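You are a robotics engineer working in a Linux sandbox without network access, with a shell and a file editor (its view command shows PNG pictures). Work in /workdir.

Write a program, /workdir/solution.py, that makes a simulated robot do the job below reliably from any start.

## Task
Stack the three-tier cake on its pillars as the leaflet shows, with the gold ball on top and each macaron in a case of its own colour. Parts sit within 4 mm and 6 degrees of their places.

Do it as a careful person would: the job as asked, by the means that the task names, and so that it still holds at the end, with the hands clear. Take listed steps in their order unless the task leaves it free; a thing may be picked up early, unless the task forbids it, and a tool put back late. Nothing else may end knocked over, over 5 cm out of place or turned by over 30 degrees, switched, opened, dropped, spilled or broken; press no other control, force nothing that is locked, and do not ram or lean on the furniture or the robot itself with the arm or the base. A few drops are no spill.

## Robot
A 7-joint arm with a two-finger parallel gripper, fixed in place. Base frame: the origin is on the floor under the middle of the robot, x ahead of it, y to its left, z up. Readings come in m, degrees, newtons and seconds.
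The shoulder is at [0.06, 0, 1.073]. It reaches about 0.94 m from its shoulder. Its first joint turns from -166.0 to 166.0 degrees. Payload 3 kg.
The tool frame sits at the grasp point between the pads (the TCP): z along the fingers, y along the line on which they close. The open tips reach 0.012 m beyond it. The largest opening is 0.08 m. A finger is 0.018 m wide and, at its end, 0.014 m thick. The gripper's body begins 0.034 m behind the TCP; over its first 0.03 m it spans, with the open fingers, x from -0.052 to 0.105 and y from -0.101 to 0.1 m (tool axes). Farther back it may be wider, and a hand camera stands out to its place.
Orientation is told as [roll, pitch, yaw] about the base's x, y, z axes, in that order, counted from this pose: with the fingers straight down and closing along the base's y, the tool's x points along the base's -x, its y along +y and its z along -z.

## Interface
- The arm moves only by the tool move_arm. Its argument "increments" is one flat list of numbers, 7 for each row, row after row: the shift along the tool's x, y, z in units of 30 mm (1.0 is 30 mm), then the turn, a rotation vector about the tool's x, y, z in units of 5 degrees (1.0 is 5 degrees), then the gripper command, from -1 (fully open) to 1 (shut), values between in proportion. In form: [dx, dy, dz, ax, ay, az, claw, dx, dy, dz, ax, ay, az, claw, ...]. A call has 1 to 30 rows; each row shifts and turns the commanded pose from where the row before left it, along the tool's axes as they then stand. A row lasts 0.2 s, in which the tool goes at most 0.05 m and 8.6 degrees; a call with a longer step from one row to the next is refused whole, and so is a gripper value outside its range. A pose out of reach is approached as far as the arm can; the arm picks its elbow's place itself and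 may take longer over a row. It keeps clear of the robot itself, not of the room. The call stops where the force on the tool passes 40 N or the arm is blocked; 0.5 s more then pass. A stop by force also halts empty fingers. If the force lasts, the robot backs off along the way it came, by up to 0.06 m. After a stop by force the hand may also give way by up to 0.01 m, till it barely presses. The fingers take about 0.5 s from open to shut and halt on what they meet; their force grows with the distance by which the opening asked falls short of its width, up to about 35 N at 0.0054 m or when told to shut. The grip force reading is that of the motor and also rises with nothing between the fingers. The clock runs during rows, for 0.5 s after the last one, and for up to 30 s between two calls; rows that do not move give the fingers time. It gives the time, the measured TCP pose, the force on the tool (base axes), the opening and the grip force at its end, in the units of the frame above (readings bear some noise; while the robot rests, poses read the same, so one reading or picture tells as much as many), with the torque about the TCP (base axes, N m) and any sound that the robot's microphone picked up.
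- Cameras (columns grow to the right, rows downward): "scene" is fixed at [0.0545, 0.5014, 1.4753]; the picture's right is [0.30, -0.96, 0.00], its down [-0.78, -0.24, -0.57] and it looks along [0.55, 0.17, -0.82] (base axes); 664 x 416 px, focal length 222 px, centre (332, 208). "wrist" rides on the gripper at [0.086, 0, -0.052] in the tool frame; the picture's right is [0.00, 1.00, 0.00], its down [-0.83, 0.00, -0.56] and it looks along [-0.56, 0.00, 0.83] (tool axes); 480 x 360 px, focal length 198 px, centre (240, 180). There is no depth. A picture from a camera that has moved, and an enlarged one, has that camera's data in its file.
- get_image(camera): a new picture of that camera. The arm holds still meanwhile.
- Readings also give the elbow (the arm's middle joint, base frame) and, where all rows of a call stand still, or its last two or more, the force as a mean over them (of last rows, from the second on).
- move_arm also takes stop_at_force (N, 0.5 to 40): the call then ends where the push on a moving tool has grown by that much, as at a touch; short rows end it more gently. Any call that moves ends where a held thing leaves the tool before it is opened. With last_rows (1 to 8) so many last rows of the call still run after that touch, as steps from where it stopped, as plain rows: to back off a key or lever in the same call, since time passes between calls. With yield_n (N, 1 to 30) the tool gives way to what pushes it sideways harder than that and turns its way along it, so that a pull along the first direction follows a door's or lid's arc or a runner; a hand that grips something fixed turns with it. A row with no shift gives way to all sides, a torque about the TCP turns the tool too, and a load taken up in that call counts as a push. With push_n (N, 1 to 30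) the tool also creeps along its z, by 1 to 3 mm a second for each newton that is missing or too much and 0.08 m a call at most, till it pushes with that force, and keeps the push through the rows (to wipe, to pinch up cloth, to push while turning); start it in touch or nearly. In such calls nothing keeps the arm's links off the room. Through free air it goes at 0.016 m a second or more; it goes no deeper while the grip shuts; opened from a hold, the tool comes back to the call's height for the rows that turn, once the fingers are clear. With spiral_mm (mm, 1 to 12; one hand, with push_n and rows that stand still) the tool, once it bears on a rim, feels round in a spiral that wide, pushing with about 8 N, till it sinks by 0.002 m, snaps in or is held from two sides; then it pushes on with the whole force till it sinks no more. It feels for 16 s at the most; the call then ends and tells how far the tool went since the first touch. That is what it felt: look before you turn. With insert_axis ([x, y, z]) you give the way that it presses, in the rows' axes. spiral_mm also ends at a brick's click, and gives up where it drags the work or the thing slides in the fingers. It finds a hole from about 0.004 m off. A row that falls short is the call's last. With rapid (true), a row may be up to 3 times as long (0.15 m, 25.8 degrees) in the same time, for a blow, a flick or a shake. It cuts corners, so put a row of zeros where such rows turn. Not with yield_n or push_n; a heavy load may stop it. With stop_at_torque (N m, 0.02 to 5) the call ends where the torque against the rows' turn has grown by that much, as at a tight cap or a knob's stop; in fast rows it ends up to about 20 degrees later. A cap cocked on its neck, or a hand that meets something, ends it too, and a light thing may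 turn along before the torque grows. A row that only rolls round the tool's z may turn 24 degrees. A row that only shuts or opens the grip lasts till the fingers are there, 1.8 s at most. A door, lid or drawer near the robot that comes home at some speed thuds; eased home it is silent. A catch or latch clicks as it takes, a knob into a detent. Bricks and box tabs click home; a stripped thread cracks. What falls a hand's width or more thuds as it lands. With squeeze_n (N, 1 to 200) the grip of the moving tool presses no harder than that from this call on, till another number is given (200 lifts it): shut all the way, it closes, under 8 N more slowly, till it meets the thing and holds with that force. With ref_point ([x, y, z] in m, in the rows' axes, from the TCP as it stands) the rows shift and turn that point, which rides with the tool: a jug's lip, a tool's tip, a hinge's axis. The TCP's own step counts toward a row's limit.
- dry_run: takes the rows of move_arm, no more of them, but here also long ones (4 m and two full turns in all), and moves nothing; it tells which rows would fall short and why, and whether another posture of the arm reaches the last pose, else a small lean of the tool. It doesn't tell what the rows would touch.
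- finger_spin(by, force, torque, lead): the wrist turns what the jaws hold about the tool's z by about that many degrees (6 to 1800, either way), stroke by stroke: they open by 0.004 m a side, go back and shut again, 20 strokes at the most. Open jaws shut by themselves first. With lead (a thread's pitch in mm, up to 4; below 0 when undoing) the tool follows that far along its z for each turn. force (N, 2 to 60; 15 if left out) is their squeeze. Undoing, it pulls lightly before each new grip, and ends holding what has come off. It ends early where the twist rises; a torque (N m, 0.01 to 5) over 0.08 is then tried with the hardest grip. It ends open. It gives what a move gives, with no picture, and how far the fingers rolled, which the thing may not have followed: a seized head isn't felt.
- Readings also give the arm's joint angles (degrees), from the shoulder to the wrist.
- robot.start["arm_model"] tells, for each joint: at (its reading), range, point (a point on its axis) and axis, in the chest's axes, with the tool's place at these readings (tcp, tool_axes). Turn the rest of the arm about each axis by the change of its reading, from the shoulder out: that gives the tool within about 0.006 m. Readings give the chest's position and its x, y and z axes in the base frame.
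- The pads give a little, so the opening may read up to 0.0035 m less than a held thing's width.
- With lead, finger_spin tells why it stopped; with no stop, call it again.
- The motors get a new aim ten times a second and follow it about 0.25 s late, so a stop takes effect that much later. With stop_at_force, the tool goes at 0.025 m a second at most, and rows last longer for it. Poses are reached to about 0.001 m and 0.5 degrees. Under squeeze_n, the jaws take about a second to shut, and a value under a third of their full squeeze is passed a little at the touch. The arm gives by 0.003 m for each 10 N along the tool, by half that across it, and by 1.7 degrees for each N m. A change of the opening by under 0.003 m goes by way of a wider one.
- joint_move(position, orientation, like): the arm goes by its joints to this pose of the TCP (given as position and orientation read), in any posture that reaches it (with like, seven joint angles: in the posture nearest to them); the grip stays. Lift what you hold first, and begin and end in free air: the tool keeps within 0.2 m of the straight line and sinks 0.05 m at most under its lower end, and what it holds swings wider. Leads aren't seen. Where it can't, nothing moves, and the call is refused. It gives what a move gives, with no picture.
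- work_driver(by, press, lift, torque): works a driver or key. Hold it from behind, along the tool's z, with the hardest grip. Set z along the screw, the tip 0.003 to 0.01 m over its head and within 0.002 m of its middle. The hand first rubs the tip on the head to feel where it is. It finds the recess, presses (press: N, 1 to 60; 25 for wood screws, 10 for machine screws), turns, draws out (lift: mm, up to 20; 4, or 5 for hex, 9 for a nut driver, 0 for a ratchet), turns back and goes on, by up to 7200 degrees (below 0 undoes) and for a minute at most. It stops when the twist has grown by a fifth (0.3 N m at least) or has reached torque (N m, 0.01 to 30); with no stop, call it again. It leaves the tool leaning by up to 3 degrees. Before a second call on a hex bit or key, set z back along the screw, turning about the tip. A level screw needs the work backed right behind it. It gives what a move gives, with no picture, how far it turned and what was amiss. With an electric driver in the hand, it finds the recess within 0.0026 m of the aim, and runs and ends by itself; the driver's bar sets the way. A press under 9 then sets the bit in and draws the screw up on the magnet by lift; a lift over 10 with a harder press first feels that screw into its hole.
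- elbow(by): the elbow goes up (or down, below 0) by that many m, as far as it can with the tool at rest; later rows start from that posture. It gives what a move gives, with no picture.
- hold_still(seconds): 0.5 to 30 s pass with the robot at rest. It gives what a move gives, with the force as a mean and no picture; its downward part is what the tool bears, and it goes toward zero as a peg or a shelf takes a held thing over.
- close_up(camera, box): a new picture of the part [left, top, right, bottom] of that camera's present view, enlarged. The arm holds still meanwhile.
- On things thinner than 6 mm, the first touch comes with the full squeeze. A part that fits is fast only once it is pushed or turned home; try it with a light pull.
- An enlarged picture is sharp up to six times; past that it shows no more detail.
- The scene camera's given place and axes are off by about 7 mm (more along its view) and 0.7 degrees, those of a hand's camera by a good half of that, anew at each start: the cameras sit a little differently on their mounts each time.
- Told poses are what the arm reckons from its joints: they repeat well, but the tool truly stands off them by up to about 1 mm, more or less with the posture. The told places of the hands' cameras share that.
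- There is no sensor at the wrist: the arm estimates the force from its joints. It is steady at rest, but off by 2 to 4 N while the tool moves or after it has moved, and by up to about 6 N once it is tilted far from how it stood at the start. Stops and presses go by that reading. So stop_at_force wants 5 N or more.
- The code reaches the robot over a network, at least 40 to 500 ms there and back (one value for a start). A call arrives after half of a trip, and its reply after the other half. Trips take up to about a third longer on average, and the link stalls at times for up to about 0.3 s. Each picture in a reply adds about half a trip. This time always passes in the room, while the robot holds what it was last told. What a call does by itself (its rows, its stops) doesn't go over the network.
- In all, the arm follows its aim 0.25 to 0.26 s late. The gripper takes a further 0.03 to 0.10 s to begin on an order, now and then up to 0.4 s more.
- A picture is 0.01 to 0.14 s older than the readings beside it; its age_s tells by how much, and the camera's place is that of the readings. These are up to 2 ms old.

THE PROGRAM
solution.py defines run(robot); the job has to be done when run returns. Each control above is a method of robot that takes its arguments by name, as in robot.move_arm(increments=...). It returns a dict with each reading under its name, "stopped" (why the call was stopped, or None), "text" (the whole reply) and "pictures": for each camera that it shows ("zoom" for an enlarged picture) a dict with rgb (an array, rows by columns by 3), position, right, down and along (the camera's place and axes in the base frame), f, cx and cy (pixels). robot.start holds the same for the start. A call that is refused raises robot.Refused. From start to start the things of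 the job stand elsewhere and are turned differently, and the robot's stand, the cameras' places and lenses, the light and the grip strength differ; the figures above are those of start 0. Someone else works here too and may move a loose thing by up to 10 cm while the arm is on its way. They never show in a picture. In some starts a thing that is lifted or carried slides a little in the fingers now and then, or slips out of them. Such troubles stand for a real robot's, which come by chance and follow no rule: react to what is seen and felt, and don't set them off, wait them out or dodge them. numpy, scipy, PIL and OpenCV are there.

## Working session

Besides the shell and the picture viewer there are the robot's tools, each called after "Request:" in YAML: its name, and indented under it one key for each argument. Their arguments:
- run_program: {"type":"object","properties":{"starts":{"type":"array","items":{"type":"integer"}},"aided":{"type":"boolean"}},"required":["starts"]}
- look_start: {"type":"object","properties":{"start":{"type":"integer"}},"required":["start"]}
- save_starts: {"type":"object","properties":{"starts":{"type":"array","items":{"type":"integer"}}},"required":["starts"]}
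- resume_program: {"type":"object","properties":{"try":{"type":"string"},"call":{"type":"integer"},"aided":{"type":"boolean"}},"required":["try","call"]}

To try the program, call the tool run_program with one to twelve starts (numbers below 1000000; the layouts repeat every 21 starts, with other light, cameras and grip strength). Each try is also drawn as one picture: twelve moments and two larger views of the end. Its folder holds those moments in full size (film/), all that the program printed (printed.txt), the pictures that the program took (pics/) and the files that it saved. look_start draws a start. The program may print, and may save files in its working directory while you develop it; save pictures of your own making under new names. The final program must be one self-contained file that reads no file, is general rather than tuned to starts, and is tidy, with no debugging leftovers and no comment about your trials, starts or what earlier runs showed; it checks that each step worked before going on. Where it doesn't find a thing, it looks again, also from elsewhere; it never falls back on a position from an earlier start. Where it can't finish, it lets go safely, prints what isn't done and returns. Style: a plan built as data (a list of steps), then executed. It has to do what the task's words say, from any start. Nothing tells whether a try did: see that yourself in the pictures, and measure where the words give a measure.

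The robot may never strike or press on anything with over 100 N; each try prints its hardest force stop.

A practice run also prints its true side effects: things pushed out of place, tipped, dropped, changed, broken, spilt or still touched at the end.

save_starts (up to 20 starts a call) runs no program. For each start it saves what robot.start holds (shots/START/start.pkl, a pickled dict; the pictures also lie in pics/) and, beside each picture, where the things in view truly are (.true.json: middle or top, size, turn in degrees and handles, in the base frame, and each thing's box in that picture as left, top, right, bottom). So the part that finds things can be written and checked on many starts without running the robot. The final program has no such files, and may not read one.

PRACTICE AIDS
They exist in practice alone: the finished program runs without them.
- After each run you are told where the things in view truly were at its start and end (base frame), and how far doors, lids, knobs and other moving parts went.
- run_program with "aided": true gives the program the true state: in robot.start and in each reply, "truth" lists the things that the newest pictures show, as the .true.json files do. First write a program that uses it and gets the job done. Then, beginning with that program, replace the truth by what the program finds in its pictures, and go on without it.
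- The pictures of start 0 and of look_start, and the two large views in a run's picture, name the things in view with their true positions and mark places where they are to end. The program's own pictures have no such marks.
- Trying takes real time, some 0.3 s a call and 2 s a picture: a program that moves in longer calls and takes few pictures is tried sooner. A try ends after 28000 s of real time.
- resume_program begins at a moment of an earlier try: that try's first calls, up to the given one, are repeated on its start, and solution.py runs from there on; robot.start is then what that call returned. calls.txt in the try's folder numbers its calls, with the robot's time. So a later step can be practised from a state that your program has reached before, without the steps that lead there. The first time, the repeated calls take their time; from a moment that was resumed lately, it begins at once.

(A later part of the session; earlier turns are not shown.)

```bash
cd /workdir; cat src/70_*.py
```

```text
# -------------------------------------------------------------------------------------------- plan

@dataclass(frozen=True)
class Step:
    """Put a part on a tier: its seat is in that tier's frame, and it sinks into the seat by the depth."""
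    label: str
    shape: Shape
    base: Tier
    seat: Pose
    depth: float


def make_plan(cases):
    """The leaflet's steps in their order; the sockets far from the robot are filled first."""
    def storey(base, pillar, tier):
        pillars = [Step(f"{pillar.name} {k} into the {base.name}", pillar, base, base.socket_floors[socket], base.socket_depth)
                   for k, socket in enumerate((0, 1, 3, 2), 1)]
        height = base.height - base.socket_depth + pillar.length - tier.CUP_DEPTH
        return pillars + [Step(f"{tier.name} onto the {pillar.name}s", tier, base, Pose(height * Z), tier.CUP_DEPTH)]

    return [
        *(Step(f"{colour} macaron into case {k}", MACARONS[colour], BOTTOM, Pose(place), BOTTOM.CASE_DEPTH)
          for k, (colour, place) in enumerate(cases, 1)),
        *storey(BOTTOM, LONG, MIDDLE),
        *storey(MIDDLE, SHORT, TOP),
        Step("gold ball into the top tier", BALL, TOP, TOP.socket_floors[0], TOP.socket_depth),
    ]


# --------------------------------------------------------------------------------------------- job

class Job:
    ATTEMPTS, SEARCHES = 8, 3
    SURVEY = [(0.0, -0.05, 0.08, 36), (0.2, -0.02, 0.08, 36), (0.28, 0.0, 0.0, 18), (0.1, 0.08, 0.0, 18),
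              (-0.1, 0.08, 0.0, 18), (-0.27, 0.1, 0.0, 18), (-0.38, -0.08, 0.0, 18)]
    NUDGES = 1e-3 * np.array([(0, 0, 0), (2, 0, 0), (-2, 0, 0), (0, 2, 0), (0, -2, 0), (4, 0, 0), (-4, 0, 0)])

    def __init__(self, robot):
        self.robot, self.scene = robot, Scene(robot.start)
        self.hand = Hand(robot, self.scene)
        self.arm, self.taken_from, self.failures = self.hand.arm, None, 0

    def seat(self, step):
        return self.scene.tier(step.base).pose @ step.seat

    # Finding things

    def cake_guesses(self):
        for picture in self.robot.start["pictures"].values():
            yield from spot_cake(View(picture, Lens(np.median(picture["rgb"].reshape(-1, 3), axis=0))), self.scene.counter)
        for direction in (0, 45, 90, -45, -90):
            yield from spot_cake(self.hand.view_from_above(SHOULDER + 0.5 * heading(direction)), self.scene.counter)

    def find_cake(self):
        """The bottom tier's rough pose, with its first socket the farthest, and an enlarged view of it from above."""
        for guess in self.cake_guesses():
            view = self.hand.view_from_above(guess)
            for centre in spot_cake(view, self.scene.counter):
                self.hand.lens.white = counter_colour(view, centre)
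                view = self.hand.close_up(Thing(BOTTOM, Pose(centre)))
                for pose in spot_sockets(BOTTOM, view, Map(centre + BOTTOM.height * Z, 0.12, 0.001), 0.25):
                    return max(BOTTOM.variants(pose), key=lambda variant: apart(variant(X), SHOULDER)), view
        raise Trouble("the bottom tier isn't in sight")

    def socket_views(self, cake):
        views = []
        for side, pitch, back, height in ((0, 30, 0.0, 0.26), (0, -12, 0.22, 0.26), (0, 0, 0.09, 0.125), (-85, 10, 0.1, 0.26),
                                          (-85, 0, 0.08, 0.125), (90, 10, 0.1, 0.26), (90, 0, 0.08, 0.125), (170, 0, 0.12, 0.2)):
            yaw = azimuth(cake.p) + side
            with suppress(NoWay):
                self.hand.travel(camera_at(cake((BOTTOM.height + height) * Z) - back * heading(yaw), hand_axes(yaw, pitch)))
                views.append(self.hand.close_up(Thing(SOCKETS, cake)))
        return views

    def survey(self):
        """Calibrates the camera and notes what stands where."""
        scene, self.hand.lens.mount = self.scene, Pose()
        cake, overhead = self.find_cake()
        scene.built = [Thing(BOTTOM, cake)]
        scene.built[0].pose = calibrate(self.hand.lens, self.socket_views(cake), cake)
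        scene.counter, scene.cases = scene.cake.p[2], read_cases(overhead, scene.cake)
        outward, height = heading(azimuth(scene.cake.p)), 0.46 - 0.03 * (self.failures % 3)
        views = [self.hand.view_from_above(scene.cake.p + left * np.cross(Z, outward) + beyond * outward, height - drop, pitch)
                 for left, beyond, drop, pitch in self.SURVEY]
        leaflet = find_leaflet(views, scene.cake)
        scene.fixtures = LEAFLET.solids(leaflet) if leaflet else []
        for view in views:
            scene.note_rack(view)
        scene.note_edges(views)
        for view in views:
            scene.note(view)

    def search(self, shape):
        """Looks over the counter, beginning under the hand, till all parts of a shape are accounted for."""
        scene, here = self.scene, flat(self.arm.pose.p) + self.scene.counter * Z
        for point in [here] + sorted(scene.districts(), key=lambda district: apart(district, here)):
            if not scene.missing(shape):
                return
            views = []
            for offset in 0.12 * heading(azimuth(point) + np.array([60, 180, 300]) + 40 * self.failures):
                with suppress(NoWay):
                    views.append(self.hand.view_from_above(point + offset, 0.42))
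                    scene.note(views[-1])
            for thing in scene.strays(shape, views, point) if scene.missing(shape) and len(views) > 1 else []:
                if scene.missing(shape):
                    scene.loose.append(thing)
                    self.examine(thing)

    def examine(self, thing):
        """Measures a part in an odd pose from two sides and gives the last view, or forgets it if it isn't there."""
        views, solids = [], self.scene.solids(thing)
        with suppress(NoWay):
            for slant in (18.0, 35.0):
                self.hand.look_at(thing, 0.16 + thing.shape.size, slant, views[-1].pose.p if views else None)
                views.append(self.hand.close_up(thing, 0.04))
            thing.pose, support = measure_stray(thing.shape, views, thing.pose, solids, 3)
            if support > thing.shape.sure and thing.pose(thing.shape.skin)[:, 2].min() > self.scene.counter - 0.005:
                return views[-1]
        self.scene.forget(thing)
        return None

    def remeasure(self, thing, views, least):
        """Corrects a loose part's pose, and tells whether the last view shows so much of it there."""
        solids = self.scene.solids(thing)
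        pose, _ = measure_loose(thing.shape, views, thing.pose, solids, 0.0045)
        if Gauge(thing.shape, views[-1:], solids).fit(pose, (1, 1, 1, 1, 1, 1), (0.0012,))[1] < least:
            return False
        thing.pose = pose
        return True

    def locate(self, shape):
        """A part of this shape, measured from close by, and the view of it; one that lies in the way comes first."""
        scene = self.scene
        for _ in range(5):
            self.search(shape)
            if not scene.parts(shape):
                break
            guess = min(scene.parts(shape), key=lambda thing: (
                thing in scene.racked, apart(thing.middle, scene.cake.p) > BOTTOM.BOARD, apart(thing.middle, SHOULDER)))
            try:
                self.hand.look_at(guess, 0.16 + shape.size)
            except NoWay:
                scene.forget(guess)
                continue
            scene.note(self.hand.picture())
            for thing in [thing for thing in scene.parts(shape) if apart(thing.middle, guess.middle) < 0.012]:
                view = self.hand.close_up(thing)
                view = view if self.remeasure(thing, [view], shape.sure) else self.examine(thing)
                if view:
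                    return thing, view
        raise Lost(f"no {shape.name} is in sight")

    def find_feet(self, thing):
        """Turns the top tier's pose to where its feet are; only low views show them."""
        views = []
        for _ in range(3):
            self.hand.look_at(thing, 0.2, 76.0, views[-1].pose.p if views else None)
            views.append(self.hand.close_up(thing))
            thing.pose, support = measure_feet(thing.shape, views, thing.pose, self.scene.solids(thing))
            if support > 0.5 and len(views) > 1:
                return
        raise Trouble("the top tier's feet aren't clear in the pictures")

    def track(self, base):
        """The pose of a tier of the cake, seen from over it; where the whole cake has been moved, that is noted."""
        solids = self.scene.solids(base) + self.hand.load.solids
        pose, support = Gauge(base.shape, [self.hand.close_up(base)], solids).fit(base.pose, (2.5, 2.5, 0.5, 0.2, 0.2, 1.0))
        if support > 0.45:
            return pose
        gauge = Gauge(BOTTOM, [self.hand.view_from_above(self.scene.cake.p, 0.42)])
        rough = gauge.changed(self.scene.cake, gauge.search(self.scene.cake, (span(120, 4), span(120, 4), [0], [0], [0], [0]), 0.004))
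        start = gauge.search(rough, (span(6, 2), span(6, 2), [0], [0], [0], span(44, 2)), 0.0015)
        pose, support = gauge.fit(rough, (10, 10, 0, 0, 0, 40), start=start)
        if support > 0.45 and apart(pose.p, self.scene.cake.p) > 0.003:
            self.scene.carry(self.scene.built, pose)
        raise Trouble(f"the {base.shape.name} isn't clear where it was")

    # Picking up

    def grip_costs(self, grips, shape, poses, solids):
        """The cost of each grip (second axis) on a part in each pose (first axis) and at each of its turns (third axis)."""
        hands = [variant @ grip.pose for pose in poses for grip in grips for variant in shape.variants(pose)]
        return self.hand.rate(hands, grips[0].opening, solids).reshape(len(poses), len(grips), -1) + [[grip.risk] for grip in grips]

    def pair_costs(self, grips, shape, poses, targets, solids):
        """Like grip_costs, with the cost of putting the part in the handiest of the targets added."""
        there = self.grip_costs(grips, shape, targets, solids).min(axis=(0, 2))
        return self.grip_costs(grips, shape, poses, solids) + there[:, None]

    def choose_grips(self, thing, grips, targets):
        """The grips, best first, by which a part can be taken and put in one of the targets; after failures, others get their turn."""
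        costs = self.pair_costs(grips, thing.shape, [thing.pose], targets, self.scene.solids(thing)).ravel()
        grips = thing.shape.all_of(grips)
        costs += 0.5 * self.hand.detour([thing.pose @ grip.pose for grip in grips])
        costs += np.random.default_rng(self.failures).uniform(0, max(self.failures - 1, 0), len(costs))
        return [grips[k] for k in cheapest(costs, 6)]

    def reach_for(self, thing, view, grips):
        """Brings the open fingers round a part in one of the grips, looking once more on the way, and gives that grip."""
        shape, arm = thing.shape, self.arm

        def before(grip, height):
            return (thing.pose @ grip.pose.shifted(grip.lead_in)).shifted(height * thing.way_out)

        grip = grips[self.hand.travel(*(before(grip, shape.hover) for grip in grips))]
        arm.set_opening(grip.opening, squeeze_n=200)
        if not self.remeasure(thing, [view, self.hand.close_up(thing)], 0.7 * shape.sure):
            raise Trouble("it is no longer where it was")
        arm.move([before(grip, shape.hover)])
        arm.feel_to(before(grip, 0.0))
        if isinstance(shape, UpperTier):
            arm.move([before(grip, 0.0)], rest=2)
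            if Gauge(self.hand.seen_as(shape), [self.hand.picture()]).fit(thing.pose, (1, 1, 1, 1, 1, 1), (0.0015,))[1] < 0.4:
                raise Trouble("it is no longer where it was")
            arm.feel_to(thing.pose @ grip.pose, 0.01)
        return grip

    def grasp(self, thing, view, grips):
        arm, grip = self.arm, self.reach_for(thing, view, grips)
        in_hand = Thing(thing.shape, arm.pose.inverse @ thing.pose)
        arm.squeeze(grip.squeeze)
        if not -0.006 < arm.opening - grip.width < 0.005:
            raise Trouble("the fingers didn't close on it")
        self.scene.forget(thing)
        self.hand.held, self.hand.grip, arm.held_width, self.taken_from = in_hand, grip, arm.opening, thing.pose

    def pick_up(self, thing, view, grips):
        """Takes a part and lifts it till it is clear of any hole."""
        self.grasp(thing, view, grips)
        lifts = np.outer(np.arange(0.045, 0.08, 0.01), thing.way_out)
        clear = clearance(thing.pose(thing.shape.skin) + lifts[:, None], self.scene.solids()) > 0.008
        start = self.arm.aim
        self.arm.move([start.shifted(0.012 * thing.way_out)], 0.03)
        self.arm.move([start.shifted(lifts[clear.argmax()])], 0.06, rest=2)
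        self.measure_held()

    def measure_held(self):
        """Corrects the pose of the part in the hand; a pillar slides along its own axis."""
        held, guess, view = self.hand.held, self.hand.load.pose, self.hand.close_up(self.hand.load)
        along = np.copysign(1, guess.axis @ view.tool.axis) * guess.axis if isinstance(held.shape, Pillar) else view.tool.axis
        gauge = Gauge(self.hand.seen_as(held.shape), [view], frame=swing(view.tool.axis, along) @ view.tool.R, pivot=held.pose.inverse.p)
        pose, support = gauge.fit(guess, held.shape.play)
        slid, slid_support = gauge.fit(gauge.hunt(guess, held.shape.slides), held.shape.play)
        if slid_support > support + 0.03:
            pose, support = slid, slid_support
        if support > 0.45:
            held.pose = self.arm.pose.inverse @ pose

    # Putting down

    def hover_over(self, targets, height):
        """Takes the held part over the handiest of some poses and their turns, and gives that pose."""
        held = self.hand.held
        targets = [variant for target in targets for variant in held.shape.variants(target)]
        hands = [target @ held.pose.inverse for target in targets]
        order = cheapest(self.hand.rate(hands, self.hand.grip.release, self.scene.solids()) + 0.3 * self.hand.detour(hands), 5)
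        return targets[order[self.hand.travel(*(hands[k].shifted(height * Z) for k in order))]]

    def lower(self, target, depth):
        """Lowers the held part till it is in the target pose or meets something, and tells whether it is there."""
        arm, shape, goal = self.arm, self.hand.held.shape, target @ self.hand.held.pose.inverse
        arm.move([goal.shifted(max(arm.aim.p[2] - goal.p[2], depth + 0.008) * Z)], 0.06)
        if arm.touch(goal.shifted((depth + 0.004) * Z), 7.0):
            return False
        if depth < 0.02:
            arm.touch(goal.shifted(-0.002 * Z), 7.0, 0.01)
            return arm.pose.p[2] - goal.p[2] < max(0.003, 0.3 * depth)
        arm.touch(goal.shifted((depth - 0.014) * Z), 7.0, 0.012)
        if arm.pose.p[2] - goal.p[2] > depth - 0.009:
            return False
        arm.set_opening(0.0, squeeze_n=4)
        arm.touch(goal, 7.0)
        return True

    def let_go(self):
        """Opens the fingers round the held part, draws them off, and gives the part."""
        arm, thing, grip = self.arm, self.hand.load, self.hand.grip
        self.hand.held, arm.held_width = None, 0.0
        arm.set_opening(grip.release)
        arm.move([arm.aim.shifted(thing.pose.R @ grip.lead_in + 0.001 * Z)], 0.02)
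        self.hand.rise(0.012, 0.04)
        self.hand.rise(thing.shape.hover, 0.1)
        arm.set_opening(FULL_OPENING)
        return thing

    def put_down(self, places):
        """Leaves the held part on the counter in one of the poses."""
        place = self.hover_over(places, 0.03)
        self.measure_held()
        self.lower(place, 0.006)
        self.scene.loose.append(self.let_go())

    def set_aside(self):
        """Leaves the held part on a free spot of the counter, or a tier where it was taken."""
        shape = self.hand.held.shape
        rests = [spin(yaw) @ shape.resting for yaw in range(0, 360, 45)] + [Pose()] * isinstance(shape, Pillar)
        places = [Pose(spot) @ rest for spot in self.scene.free_spots(self.hand.load) for rest in rests]
        self.put_down([self.taken_from] if isinstance(shape, Tier) else places)

    # Moving parts on the counter

    def move_on_counter(self, thing, view, seat, turns, keep_off=()):
        """Puts a part down where, and turned so that, a grip that can seat it is possible."""
        shape, solids = thing.shape, self.scene.solids(thing)
        places = [upright(spot, yaw) @ shape.resting for spot in self.scene.free_spots(thing, keep_off) for yaw in turns]
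        costs = self.pair_costs(shape.grips, shape, places, [seat], solids).min(axis=(1, 2)) + np.linspace(0, 1, len(places))
        places = [places[k] for k in cheapest(costs, 8)]
        if not places:
            raise Trouble(f"there is no room to put the {shape.name} down")
        self.pick_up(thing, view, self.choose_grips(thing, shape.spare_grips, places))
        self.put_down(places)

    def slides(self, thing, places, costs, solids):
        """Pairs of a place and the best rim grip that draws a tier there past the solids, the best first."""
        start, grips, plans, totals = thing.pose, thing.shape.all_of(thing.shape.spare_grips), [], []
        for k in cheapest(costs, 40):
            stages = [start.toward(places[k], share) for share in np.linspace(0, 1, 7)]
            way = places[k].p - start.p - 0.03 * self.scene.front.R[:, 1]
            askew = [max(angle_between(flat(stage.R @ grip.pose.p), way) for stage in stages[::6]) for grip in grips]
            efforts = [np.square(angle / 40) + self.hand.rate([stage @ grip.pose for stage in stages], grip.opening, solids).max()
                       if angle < 60 else np.inf for grip, angle in zip(grips, askew)]
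            plans.append((places[k], grips[np.argmin(efforts)]))
            totals.append(costs[k] + min(efforts))
        return [plans[k] for k in cheapest(totals, len(totals))]

    def slides_to_edge(self, thing, seat, solids):
        """Slides after which a tier overhangs the counter so that a grip can seat it."""
        scene, start, shape, turns = self.scene, thing.pose, thing.shape, span(75, 7.5)
        spots = scene.front([(along, shape.tuck - 0.017, 0.0) for along in scene.front.inverse(start.p)[0] + span(0.27, 0.015)])
        spots = spots[(scene.side.inverse(spots)[:, 1] > shape.rim) & scene.can_slide(thing, spots, solids)]
        places = [upright(spot, start.yaw + by) for spot in spots for by in turns]
        if not places:
            return []
        costs = self.pair_costs(shape.grips, shape, places, [seat], solids).min(axis=(1, 2))
        costs = (costs + [6 * apart(place.p, seat.p) + place.gap(start)[1] / 90 for place in places]).reshape(len(spots), -1)
        costs[costs > np.sort(costs, axis=1)[:, 2:3]] = np.inf
        return self.slides(thing, places, costs.ravel(), solids)

    def slides_aside(self, thing, lane, margin):
        """Slides that take a tier out of a lane."""
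        scene, solids = self.scene, self.scene.solids(thing)
        spots = Map(thing.pose.p, 0.25, 0.01).points.reshape(-1, 3)
        room = clearance(spots[:, None] + 0.02 * Z, solids + lane, 0.2) - thing.shape.rim
        fit = (room > margin) & (scene.inland(spots) > 0.038) & scene.can_slide(thing, spots, solids)
        costs = 5 * np.linalg.norm(spots - thing.pose.p, axis=1) - 30 * np.minimum(room, 0.04) - 20 * np.minimum(scene.inland(spots), 0.07)
        return self.slides(thing, [upright(spot, thing.pose.yaw) for spot in spots[fit]], costs[fit], solids)

    def slide(self, thing, view, plans):
        """Draws a tier over the counter by its rim, as the first of the plans has it."""
        if not plans:
            raise Trouble(f"there is no room to slide the {thing.shape.name}")
        place, grip = plans[0]
        self.grasp(thing, view, [grip])
        for stage in (thing.pose.toward(place, 0.7), place):
            hand = (stage @ self.hand.held.pose.inverse).p
            turned = turn(Z, stage.yaw - self.hand.load.pose.yaw) @ self.arm.aim.R
            self.arm.move([Pose([*hand[:2], self.arm.aim.p[2]], turned)], 0.05, rest=2)
            self.measure_held()
        self.scene.loose.append(self.let_go())

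    def clear_way(self, thing, seat):
        """Moves the loose part that is most in a tier's way to the counter's edge."""
        scene, others = self.scene, [other for other in self.scene.loose if other is not thing]
        plans = self.slides_to_edge(thing, seat, scene.solids(*scene.loose)) if others else []
        for margin, (place, grip) in itertools.product((0.022, 0.012), plans[::2]):
            stages = [thing.pose.toward(place, share) for share in np.linspace(0, 1, 12)]
            lane = solids_of(Thing(thing.shape, stage) for stage in stages)
            lane += [Block(stage @ grip.pose, (-0.025, -0.1, -0.09), (0.025, 0.1, -0.03)) for stage in stages]
            other = min(others, key=lambda other: clearance(other.pose(other.shape.skin), lane, 1.0))
            if not isinstance(other.shape, Tier):
                return self.move_on_counter(*self.locate(other.shape), seat.shifted(0.1 * Z), [other.pose.yaw], lane)
            if self.slides_aside(other, lane, margin):
                other, view = self.locate(other.shape)
                return self.slide(other, view, self.slides_aside(other, lane, margin))
        raise Trouble("it has no free way to the counter's edge")

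    # Seating

    def place(self, step):
        """Puts the held part into its seat, feeling round for it if it meets an edge."""
        base, height = self.scene.tier(step.base), step.depth + step.shape.headroom
        seat = base.pose.inverse @ self.hover_over([self.seat(step)], height)
        for nudge in self.NUDGES[:step.shape.tries] @ turn(Z, bearing(self.arm.aim.R[:, 0])).T:
            self.measure_held()
            target = (self.track(base) @ seat).shifted(nudge)
            if step.shape is BALL:
                self.arm.move([(target @ self.hand.held.pose.inverse).shifted((step.depth + 0.008) * Z)], 0.04, rest=2)
                self.measure_held()
            if self.lower(target, step.depth):
                self.let_go()
                return
            self.arm.move([self.arm.aim.shifted(0.005 * Z), (target @ self.hand.held.pose.inverse).shifted(height * Z)], 0.06, rest=2)
        raise Trouble("it doesn't go into its seat")

    def sits(self, step, thing, distance, lean):
        """Whether a part is so near its seat; a seated ball's stick is hidden, and so is its lean."""
        off = np.linalg.norm(self.seat(step).inverse(thing.middle) - step.shape.middle)
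        return off < distance and abs(wrap(thing.pose.lean, 180 if step.shape.reversible else 360)) < (45 if step.shape is BALL else lean)

    def inspect(self, step):
        """Looks from up to three sides whether the part sits in its seat; if so, it counts as built."""
        shape, thing = step.shape, Thing(step.shape, self.seat(step))
        self.scene.loose.append(thing)
        views, solids = [self.hand.close_up(thing, 0.025)], self.scene.solids(thing)
        for _ in range(2):
            self.hand.look_at(thing, *((0.15, 22.0) if shape is BALL else (0.14 + shape.size, 45.0)), views[-1].pose.p)
            views.append(self.hand.close_up(thing, 0.025))
            thing.pose, support = Gauge(shape, views, solids).fit(self.seat(step), (3, 3, 3, 3, 3, 2))
            if shape is BALL:
                thing.pose = find_stick(views, thing.pose, solids)
            if support > 0.8 * shape.sure and self.sits(step, thing, 0.0036, 5.0):
                self.scene.forget(thing)
                self.scene.built.append(thing)
                return
        raise Trouble("it doesn't sit right")

    def fetch(self, step):
        """Picks a part up in a grip that can seat it, unless it lies in its seat; where there is no such grip, it is moved first."""
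        shape, seat = step.shape, self.seat(step)
        for _ in range(6):
            thing, view = self.locate(shape)
            if shape is TOP:
                self.find_feet(thing)
            if self.sits(step, thing, 0.0028, 3.5):
                return self.scene.forget(thing)
            if grips := self.choose_grips(thing, shape.grips, [seat]):
                return self.pick_up(thing, view, grips)
            if not isinstance(shape, Tier):
                self.move_on_counter(thing, view, seat, range(0, 360, 30))
            elif plans := self.slides_to_edge(thing, seat, self.scene.solids(thing)):
                self.slide(thing, view, plans)
            else:
                self.clear_way(thing, seat)
        raise Trouble("there is no way to grip it")

    # Carrying out the plan

    def do(self, step):
        if self.hand.held and (self.hand.held.shape is not step.shape or self.failures % 2 == 0):
            self.set_aside()
        if not self.hand.held:
            self.fetch(step)
        if self.hand.held:
            self.place(step)
        self.inspect(step)

    def recover(self, trouble):
        """Gets the hand clear of whatever it was at."""
        if isinstance(trouble, Slipped):
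            self.hand.held, self.arm.held_width = None, 0.0
        if self.hand.held:
            self.hand.rise(0.02)
        else:
            self.arm.set_opening(self.arm.opening + 0.007)
            if angle_between(self.arm.aim.axis, -Z) > 80:
                self.arm.move([self.arm.aim @ Pose(-0.035 * Z)], 0.03)
            self.hand.rise(0.06)
            self.arm.set_opening(FULL_OPENING)
        self.hand.settle()

    def attempt(self, label, action, *arguments):
        """Tries an action till it works, and tells whether it did."""
        troubles = []
        while len(troubles) < self.ATTEMPTS and sum(isinstance(trouble, Lost) for trouble in troubles) < self.SEARCHES:
            self.failures = len(troubles)
            try:
                if troubles:
                    self.recover(troubles[-1])
                action(*arguments)
                return True
            except (Trouble, ValueError, self.robot.Refused) as trouble:
                print(f"{label}: {trouble}")
                troubles.append(trouble)
        with suppress(Trouble, self.robot.Refused):
            self.recover(troubles[-1])
        return False

    def withdraw(self):
        """Puts down whatever is still held and takes the hand away from the cake."""
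        if self.hand.held:
            self.set_aside()
        self.hand.travel(*(Pose(flat(SHOULDER) + 0.3 * heading(yaw) + 1.08 * Z, hand_axes(yaw)) for yaw in (0, -30, 30)))


def run(robot):
    job = Job(robot)
    plan = make_plan(job.scene.cases) if job.attempt("survey", job.survey) else None
    while plan and job.attempt(plan[0].label, job.do, plan[0]):
        plan.pop(0)
    job.attempt("withdrawing", job.withdraw)
    if plan is None:
        print("Nothing is done: the things on the counter weren't found.")
    else:
        print("Not done: " + "; ".join(step.label for step in plan) if plan else "The cake is stacked.")
```

```bash
cd /workdir; cat src/50_*.py; cat dev/trailer.py dev/build.sh dev/x_elbow.py dev/ed.py
```

```text
# ------------------------------------------------------------------------------------------- scene

class Scene:
    """What stands where. The first of the built and of the racked things carries the others."""

    def __init__(self, start):
        self.counter = USUAL_COUNTER_HEIGHT
        self.scene_camera = Drum(Pose(start["pictures"]["scene"]["position"]), 0.05, -0.02, 0.3)
        self.fixtures, self.built, self.racked, self.loose = [], [], [], []
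        self.front = self.side = None
        self.covered, self.cases = [], []

    @property
    def cake(self):
        return self.built[0].pose

    def tier(self, shape):
        return next(thing for thing in self.built if thing.shape is shape)

    def solids(self, *without):
        return self.fixtures + solids_of(thing for thing in self.built + self.racked + self.loose if thing not in without)

    def above_counter(self, points):
        """Distances from the counter, which ends a little before its front edge once that is known."""
        height = points[..., 2] - self.counter
        return signed_distance(np.array([height, -self.front.inverse(points)[..., 1] - 0.004])) if self.front else height

    def inland(self, points):
        """How far points lie within the counter's edges."""
        return np.minimum(self.front.inverse(points)[..., 1], self.side.inverse(points)[..., 1])

    def free_spots(self, thing, keep_off=()):
        """Some places on the counter, well apart, where a part can be left; the near, roomy and well reached first."""
        chart = Map(self.cake.p, 0.6, 0.01)
        spots, inside = chart.points, self.inland(chart.points)
        room = clearance(spots[:, :, None] + 0.01 * Z, self.solids(thing) + self.covered + list(keep_off), 0.2) - thing.shape.size
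        way, reach = (np.linalg.norm(flat(spots - point), axis=2) for point in (thing.middle, SHOULDER))
        scores = 2 - 0.4 * way - np.abs(reach - 0.55) + 4 * np.minimum(room, 0.07) + 2 * np.minimum(inside, 0.11)
        return [spot for spot, _ in chart.peaks([scores * (room > 0.012) * (inside > 0.06) * (inside < 0.4)], 0.0, 0.07, 5)]

    def can_slide(self, tier, spots, solids):
        """Whether a tier has a straight and free way over the counter to each spot."""
        lanes = np.linspace(tier.pose.p, spots, 20, axis=1)[:, :, None] + 0.01 * Z
        room = clearance(lanes, solids + self.covered, 0.15) - tier.shape.rim
        return room.min(axis=1) > np.minimum(0.012, room[:, 0] - 0.001)

    def districts(self):
        """Points spread over the part of the counter that is within reach."""
        points = [self.front([self.front.inverse(self.cake.p)[0] + along, inward, 0.0]) for along in span(0.9, 0.3) for inward in (0.15, 0.42)]
        return [point for point in points if apart(point, SHOULDER) < 0.85 and self.inland(point) > 0]

    def parts(self, shape):
        return [thing for thing in self.racked + self.loose if thing.shape is shape]

    def missing(self, shape):
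        """Whether fewer parts of a shape are known than the job has."""
        return sum(thing.shape is shape for thing in self.built + self.racked + self.loose) < shape.count

    def forget(self, thing):
        for group in (self.built, self.racked, self.loose):
            if thing in group:
                group.remove(thing)

    @staticmethod
    def carry(group, pose):
        change = pose @ group[0].pose.inverse
        for thing in group:
            thing.pose = change @ thing.pose

    def note_edges(self, views):
        """The counter's edge toward the robot, its end on the left of the cake, and where it is covered."""
        cake, solids = self.cake.p, self.solids()
        self.front = find_brink(views, solids, cake, azimuth(cake) - 90 + span(45, 15), (-0.5, 0.5))
        self.side = self.front and find_brink(views, solids, self.front(self.front.inverse(cake) * X), [self.front.yaw - 90], (-0.25, -0.01))
        if not self.side:
            raise Trouble("the counter's edges aren't clear in the pictures")
        dark = np.unique(np.round(np.vstack([spot_slate(view, self.counter) for view in views]) / 0.02), axis=0) * 0.02
        self.covered = [Drum(Pose(p), 0.02, -0.02, 0.02) for p in dark if self.inland(p) > 0.02]

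    def note_rack(self, view):
        solids = self.fixtures + solids_of(self.built)
        for guess in spot_rack(view, self.counter):
            if view.shows(view.project(RACK.solids(guess)[0].corners)).all() and apart(guess.p, self.cake.p) > BOTTOM.BOARD + 0.03:
                pose, support = measure_rack(view, guess, solids)
                if support > 0.5 and self.racked:
                    self.carry(self.racked, pose)
                elif support > 0.5:
                    self.racked = [Thing(RACK, pose)] + [Thing(shape, pose @ place) for shape, place in RACK.stock()]

    def sightings(self, view):
        """The parts on the counter that a view shows."""
        solids = self.fixtures + solids_of(self.built + self.racked)

        def free(point):
            return apart(point, SHOULDER) < 0.98 and self.inland(point) > 0 and not hidden(point[None], view.pose.p, solids, 0.005)[0]

        def spots(colour, height, radius):
            return [flat(p) + self.counter * Z for p in spot_discs(view, colour, self.counter + height, radius, self.cake) if free(p)]

        found = [(MIDDLE, *measure_loose(MIDDLE, [view], pose, solids), 0.33)
                 for pose in spot_sockets(MIDDLE, view, chart_below(view, self.counter + MIDDLE.height)) if free(pose(MIDDLE.middle))]
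        found += [(TOP, *measure_loose(TOP, [view], upright(p), solids, 0.015), 0.45) for p in spots("blue", 0.05, 0.03)]
        for colour, shape in MACARONS.items():
            found += [(shape, *measure_loose(shape, [view], upright(p), solids), 0.33) for p in spots(colour, 0.018, 0.013)]
        found += [(BALL, *measure_ball([view], p + BALL.RADIUS * Z, solids), 0.7) for p in spots("gold", BALL.RADIUS, 0.011)]
        return [Thing(shape, pose) for shape, pose, support, least in sorted(found, key=lambda entry: entry[3] - entry[2])
                if support > least and view.shows(view.project(pose(shape.skin))).mean() > 0.85]

    def support(self, thing, view):
        """How well a view bears a thing out; middling where it doesn't show the thing's place plainly."""
        points, solids = thing.pose(thing.shape.skin), self.solids(thing)
        in_plain_view = (angle_between(view.pose.p - thing.middle, Z) < 40 and view.shows(view.project(points)).all()
                         and hidden(points, view.pose.p, solids).mean() < 0.3)
        return Gauge(thing.shape, [view], solids).fit(thing.pose, (2, 2, 2, 2, 2, 2))[1] if in_plain_view else 0.5

    def note(self, view):
        """Brings the loose things and the rack up to date with a view; where two would overlap, the surer or larger counts."""
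        self.note_rack(view)
        supports = {thing: self.support(thing, view) for thing in self.loose}
        doubtful = self.sightings(view) + [thing for thing in self.loose if 0.4 <= supports[thing] < 0.8]
        self.loose = [thing for thing in self.loose if supports[thing] >= 0.8]
        for thing in sorted(doubtful, key=lambda thing: not isinstance(thing.shape, Tier)):
            if clearance(thing.middle[None], solids_of(self.racked[:1] + self.loose)) > 0.003:
                self.loose.append(thing)

    def nests(self, shape):
        """Poses in the holes and hollows into which a part may have dropped."""
        if isinstance(shape, Macaron):
            return [self.cake @ spin(yaw) @ Pose(self.cases[0][1]) for yaw in range(0, 360, 30)]
        holes = [rack.pose @ place for rack in self.racked[:1] for _, place in RACK.stock()]
        holes += [tier.pose @ floor for tier in self.built if isinstance(tier.shape, Tier) for floor in tier.shape.socket_floors]
        return [] if isinstance(shape, Tier) else holes

    def strays(self, shape, views, point):
        """Where a lost part may lie near a point, the likeliest first; the board's gold is first masked, as it drowns the rest."""
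        parts = [thing for thing in self.built if not isinstance(thing.shape, Tier)] + self.racked[1:] + self.loose
        known = [thing.pose(thing.shape.skin) for thing in parts] + [block.corners for block in self.fixtures]
        known += [self.cake(place + circle(BOTTOM.CASE_RADIUS)) for colour, place in self.cases if MACARONS[colour] is shape]
        solids, board = self.solids(), self.cake(circle(BOTTOM.BOARD, BOTTOM.BOARD_TOP))

        def vacant(pose):
            middle = pose(shape.middle)
            return apart(middle, point) < 0.36 and self.inland(middle) > -0.005 and clearance(middle[None], solids_of(parts)) > 0.004

        def tinted(pose):
            return np.mean([view.sample(shape.colour, view.project(pose(shape.middle + circle(shape.width / 4)))) for view in views]) > 0.3

        guesses = [pose for masks in (known + [board], known) for pose in spot_strays(shape, views, point, masks, solids)]
        found = [measure_stray(shape, views, guess, solids) for guess in guesses + self.nests(shape) if vacant(guess)]
        things = []
        for pose, support in sorted(found, key=lambda entry: -entry[1]):
            if support > 0.55 and vacant(pose) and tinted(pose) and clearance(pose(shape.middle)[None], solids_of(things)) > 0:
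                things.append(Thing(shape, pose))
        return things[:4]

# ======== dev logging ========
import time as _time, traceback as _tb, pickle as _pk
_LOG=open('log.txt','w'); _S={'truth':{}, 'n':0,'t':0}
np.set_printoptions(precision=1,suppress=True,linewidth=200)
_REC={'truth':[],'items':[]}
_vi=View.__init__
def _vinit(self,*a,**k): _vi(self,*a,**k); self.n=len(_REC['truth'])-1
View.__init__=_vinit
def _p(p): return (p.p.copy(),p.R.copy())
def _snap(h):
    sc=h.scene; g=lambda G:[(t.shape.name,_p(t.pose)) for t in G]
    return dict(counter=sc.counter,cases=sc.cases,fixtures=[(type(f).__name__,dict(f.__dict__)) for f in sc.fixtures],built=g(sc.built),racked=g(sc.racked),loose=g(sc.loose),held=g([h.held]) if h.held else None,aim=_p(h.arm.aim),pose=_p(h.arm.pose),opening=h.arm.opening,white=h.lens.white,mount=_p(h.lens.mount),front=sc.front and _p(sc.front),side=sc.side and _p(sc.side),n=_S['n'],pic=len(_REC['truth'])-1)
def _ser(x):
    if isinstance(x,View): return ('view',x.n,x.opening)
    if isinstance(x,Pose): return ('pose',_p(x))
    if isinstance(x,Thing): return ('thing',x.shape.name,_p(x.pose))
    if isinstance(x,Shape): return ('shape',x.name)
    if isinstance(x,Grip): return ('grip',_p(x.pose))
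    if isinstance(x,(Drum,Block)): return ('solid',)
    if isinstance(x,Step): return ('step',x.label)
    if isinstance(x,(list,tuple)): return [_ser(y) for y in x[:12]]
    return x
def _log(*a): print(f"[{_S['n']} p{len(_REC['truth'])-1}]",*a,file=_LOG,flush=True)
def _f(p): return f"{p.p*1e3} yaw {p.yaw:.1f} lean {p.lean:.1f}"
def _h(p): return f"{p.p*1e3} r {apart(p.p,SHOULDER):.2f} q {Postures([p]).angles[0].round()[[0,4,5,6]]} lean {angle_between(p.axis,-Z):.0f}"
def _err(shape,pose):
    nm=shape.name.replace('gold ','chocolate '); c=pose(.036*Z) if shape is BALL else pose(shape.middle)
    T=[t for t in _S.get('now',[]) if t['name']==nm]
    if not T: return 'no truth'
    t=min(T,key=lambda t:np.linalg.norm(np.array(t['centre'])-c))
    return f"err {(c-t['centre'])*1e3} tilt {pose.lean:.1f}/{t['tilt']}"+(f" dyaw {wrap(pose.yaw-t['yaw']-45,90):.1f}" if isinstance(shape,Tier) else '')
class _Spy:
    def __init__(s,r): s._r=r; s.start=r.start; s.Refused=r.Refused
    def __getattr__(s,k):
        f=getattr(s._r,k)
        def g(**kw):
            r=f(**kw); _S['n']+=1; _S['t']=r.get('time_s',_S['t'])
            if r.get('pictures'): _S['now']=r.get('truth',[]); _REC['truth'].append(_S['now'])
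            if r.get('stopped'): _log('   stopped:',str(r['stopped'])[:110],r.get('ft_force'))
            snd=[l for l in r.get('text','').split('\n') if 'sound' in l.lower() or 'heard' in l.lower()]
            if snd and k!='dry_run': _log('   ',snd)
            if k=='dry_run' and 'would fall short' in r: _log('   dry:',r['text'][:200].replace('\n',' | '))
            _S['last']=r; _S['g']=r.get('grip_force',_S.get('g'))
            return r
        return g
def _wrap(cls,name,after):
    f=getattr(cls,name)
    def g(self,*a,**k):
        t=_time.process_time()
        h=getattr(self,'hand',self); item=dict(name=name,args=_ser(a),before=_snap(h))
        try: r=f(self,*a,**k)
        except Trouble as e:
            _log(name,'TROUBLE',type(e).__name__,e); item['trouble']=str(e); _REC['items'].append(item); raise
        if name!='travel': item.update(result=_ser(r),after=_snap(h),args_after=_ser(a)); _REC['items'].append(item)
        m=after(self,r,*a,**k)
        if m: _log(name,m,f'({_time.process_time()-t:.1f})')
        return r
    setattr(cls,name,g)
_fit=Gauge.fit
def _gfit(self,*a,**k):
    r=_fit(self,*a,**k); _S.setdefault('sup',[]).append(round(r[1],2)); return r
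Gauge.fit=_gfit
_wrap(Job,'survey',lambda s,r:f"cake {_f(s.scene.cake)} at {s.scene.front.inverse(s.scene.cake.p)*1e3} mount {s.hand.lens.mount.p*1e3} loose {sorted(t.shape.name[:4] for t in s.scene.loose)} racked {len(s.scene.racked)} fixtures {len(s.scene.fixtures)}")
_wrap(Job,'remeasure',lambda s,r,t,*a,**k:f"{t.shape.name} {r} {_S['sup'][-2:]} {_err(t.shape,t.pose)}")
_wrap(Job,'find_feet',lambda s,r,t:f"{_S['sup'][-2:]} {_err(t.shape,t.pose)}")
_wrap(Job,'choose_grips',lambda s,r,t,*a:f"{len(r)} {_h(t.pose@r[0].pose) if r else ''}")
_wrap(Job,'reach_for',lambda s,r,t,*a:f"{_S['sup'][-1]}" if isinstance(t.shape,Tier) else None)
_wrap(Job,'measure_held',lambda s,r:f"{_S['sup'][-2:]} open {s.arm.opening*1e3:.1f} g{_S.get('g')} in hand {s.hand.held.middle*1e3} axis {np.degrees(np.arcsin(s.hand.held.pose.axis[:2]))} {_err(s.hand.held.shape,s.hand.load.pose)}")
_wrap(Job,'track',lambda s,r,b:f"{_S['sup'][-1]} moved {(r.p-b.pose.p)*1e3} {r.yaw-b.pose.yaw:.1f}")
_wrap(Job,'lower',lambda s,r,t,d:f"{r} off {(s.hand.load.pose.p-t.p)*1e3} hand {_h(s.arm.pose)}")
_wrap(Job,'inspect',lambda s,r,st:f"{_S['sup'][-1]} off seat {(s.seat(st).inverse(s.scene.built[-1].middle)-st.shape.middle)*1e3} {_err(st.shape,s.scene.built[-1].pose)}")
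_wrap(Job,'examine',lambda s,r,t:f"{t.shape.name} {bool(r)} {max(_S['sup'][-5:])} at {s.scene.front.inverse(t.middle)*1e3} {_err(t.shape,t.pose)}")
_fs=find_stick
def find_stick(views,pose,solids):
    r=_fs(views,pose,solids); _log('stick',r is not pose,f'{r.lean:.0f}',[round(angle_between(v.pose.p-pose(BALL.middle),Z)) for v in views]); return r
_st=Scene.strays
def _strays(s,shape,views,point):
    r=_st(s,shape,views,point); _log('strays',shape.name,'near',s.front.inverse(point)*1e3,[s.front.inverse(t.middle)*1e3 for t in r],'truth',[(s.front.inverse(t['centre'])*1e3,t['tilt']) for t in _S.get('now',[]) if t['name']==shape.name.replace('gold ','chocolate ')]); return r
Scene.strays=_strays
_wrap(Job,'slides_to_edge',lambda s,r,t,*a:f"{len(r)} from {s.scene.front.inverse(t.pose.p)*1e3} yaw {t.pose.yaw:.0f} to "+(f"{s.scene.front.inverse(r[0][0].p)*1e3} yaw {r[0][0].yaw:.0f} grip {bearing(t.pose.R@r[0][1].pose.p)+45:.0f}" if r else 'None'))
_wrap(Job,'slide',lambda s,r,t,v,p:f"{t.shape.name} to {s.scene.front.inverse(p[0][0].p)*1e3} off {(s.scene.loose[-1].pose.p-p[0][0].p)*1e3} {s.scene.loose[-1].pose.yaw-p[0][0].yaw:.1f}")
_wrap(Job,'put_down',lambda s,r,p:f"{s.scene.loose[-1].shape.name} {s.scene.front.inverse(s.scene.loose[-1].middle)*1e3}")
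_wrap(Job,'grasp',lambda s,r,t,*a:f"{_h(s.arm.pose)} real q {_S['last'].get('joint angles')} open {s.arm.opening*1e3:.1f}" if isinstance(t.shape,Tier) or t.shape is BALL else None)
_wrap(Hand,'travel',lambda *a,**k:None)
_wrap(Job,'locate',lambda *a,**k:None)
_wrap(Job,'let_go',lambda s,r:' '.join(f"{t['centre']} t{t['tilt']}" for t in _S['last'].get('truth',[]) if t['name']==r.shape.name.replace('gold ','chocolate ') and np.linalg.norm(t['centre']-r.middle)<.03))
_do=Job.do
def _jdo(self,step):
    _log('==',step.label,self.failures)
    try: return _do(self,step)
    except Exception as e: _log('TROUBLE',type(e).__name__,e,'' if isinstance(e,Trouble) else _tb.format_exc()); raise
Job.do=_jdo
_run=run
def run(robot):
    t=_time.time()
    try: _run(_Spy(robot))
    except Exception: print(_tb.format_exc()[-900:]); _log(_tb.format_exc())
    _REC['start']={k:v for k,v in robot.start.items() if k!='pictures'}; _pk.dump(_REC,open('rec.pkl','wb'))
    _log('end real',round(_time.time()-t),'cpu',round(_time.process_time()))
#!/bin/bash
# build.sh [extra dev files...]
cd /workdir; cat src/*.py "$@" > solution.py; python3 -m py_compile solution.py && wc -l solution.py

def _run(robot):
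    arm=Arm(robot)
    def show(tag,r):
        P=Postures([arm.pose]); e=np.array(r['elbow'])
        _log(tag,'t',r['time_s'],'q',np.array(r['joint angles']).round(),'model',P.angles[0].round(),'elbow',(e*1e3).round(),'stop',r['stopped'])
    def P(r,az,z,yaw,pitch): return Pose(flat(SHOULDER)+r*heading(az)+z*Z,hand_axes(az+yaw,pitch))
    goals=[P(.5,60,1.1,0,0),P(.6,20,1.05,170,0),P(.7,30,1.0,-90,0),P(.6,90,1.05,120,25),P(.6,10,1.0,180,40),P(.75,20,.95,90,-20),P(.55,50,1.1,0,-30),P(.55,10,.95,60,30)]
    for fix in (False,True):
        for g in goals:
            path=line(arm.aim,g)
            if not arm.can_follow(path): _log('cannot'); continue
            h=len(path)//2
            arm.follow(path[:h]); show('half',_S['last'])
            arm.follow(path[h:]); show('goal',_S['last'])
            if fix:
                try:
                    r=robot.elbow(by=0.3); p0=arm.pose; arm.read(r); show('  elbow',r); _log('   tool moved',p0.gap(arm.pose),'aim gap',arm.aim.gap(arm.pose),r['text'][:150].replace('\n','|') if g is goals[0] else '')
                    arm.follow([arm.aim],rest=2); _log('   after rest',arm.aim.gap(arm.pose))
                except robot.Refused as e: _log('refused',e)
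def sub(f,a,b):
    import glob
    f=glob.glob(f'/workdir/src/{f}*')[0] if f[0].isdigit() else '/workdir/'+f
    s=open(f).read(); assert s.count(a)==1,(f,a,s.count(a)); open(f,'w').write(s.replace(a,b))
def between(f,a,b,new):
    "replace from the start of a up to (not including) b"
    import glob
    f=glob.glob(f'/workdir/src/{f}*')[0] if f[0].isdigit() else '/workdir/'+f
    s=open(f).read(); assert s.count(a)==1,(f,a,s.count(a)); i=s.index(a); j=s.index(b,i+1) if b else len(s)
    open(f,'w').write(s[:i]+new+s[j:])
```

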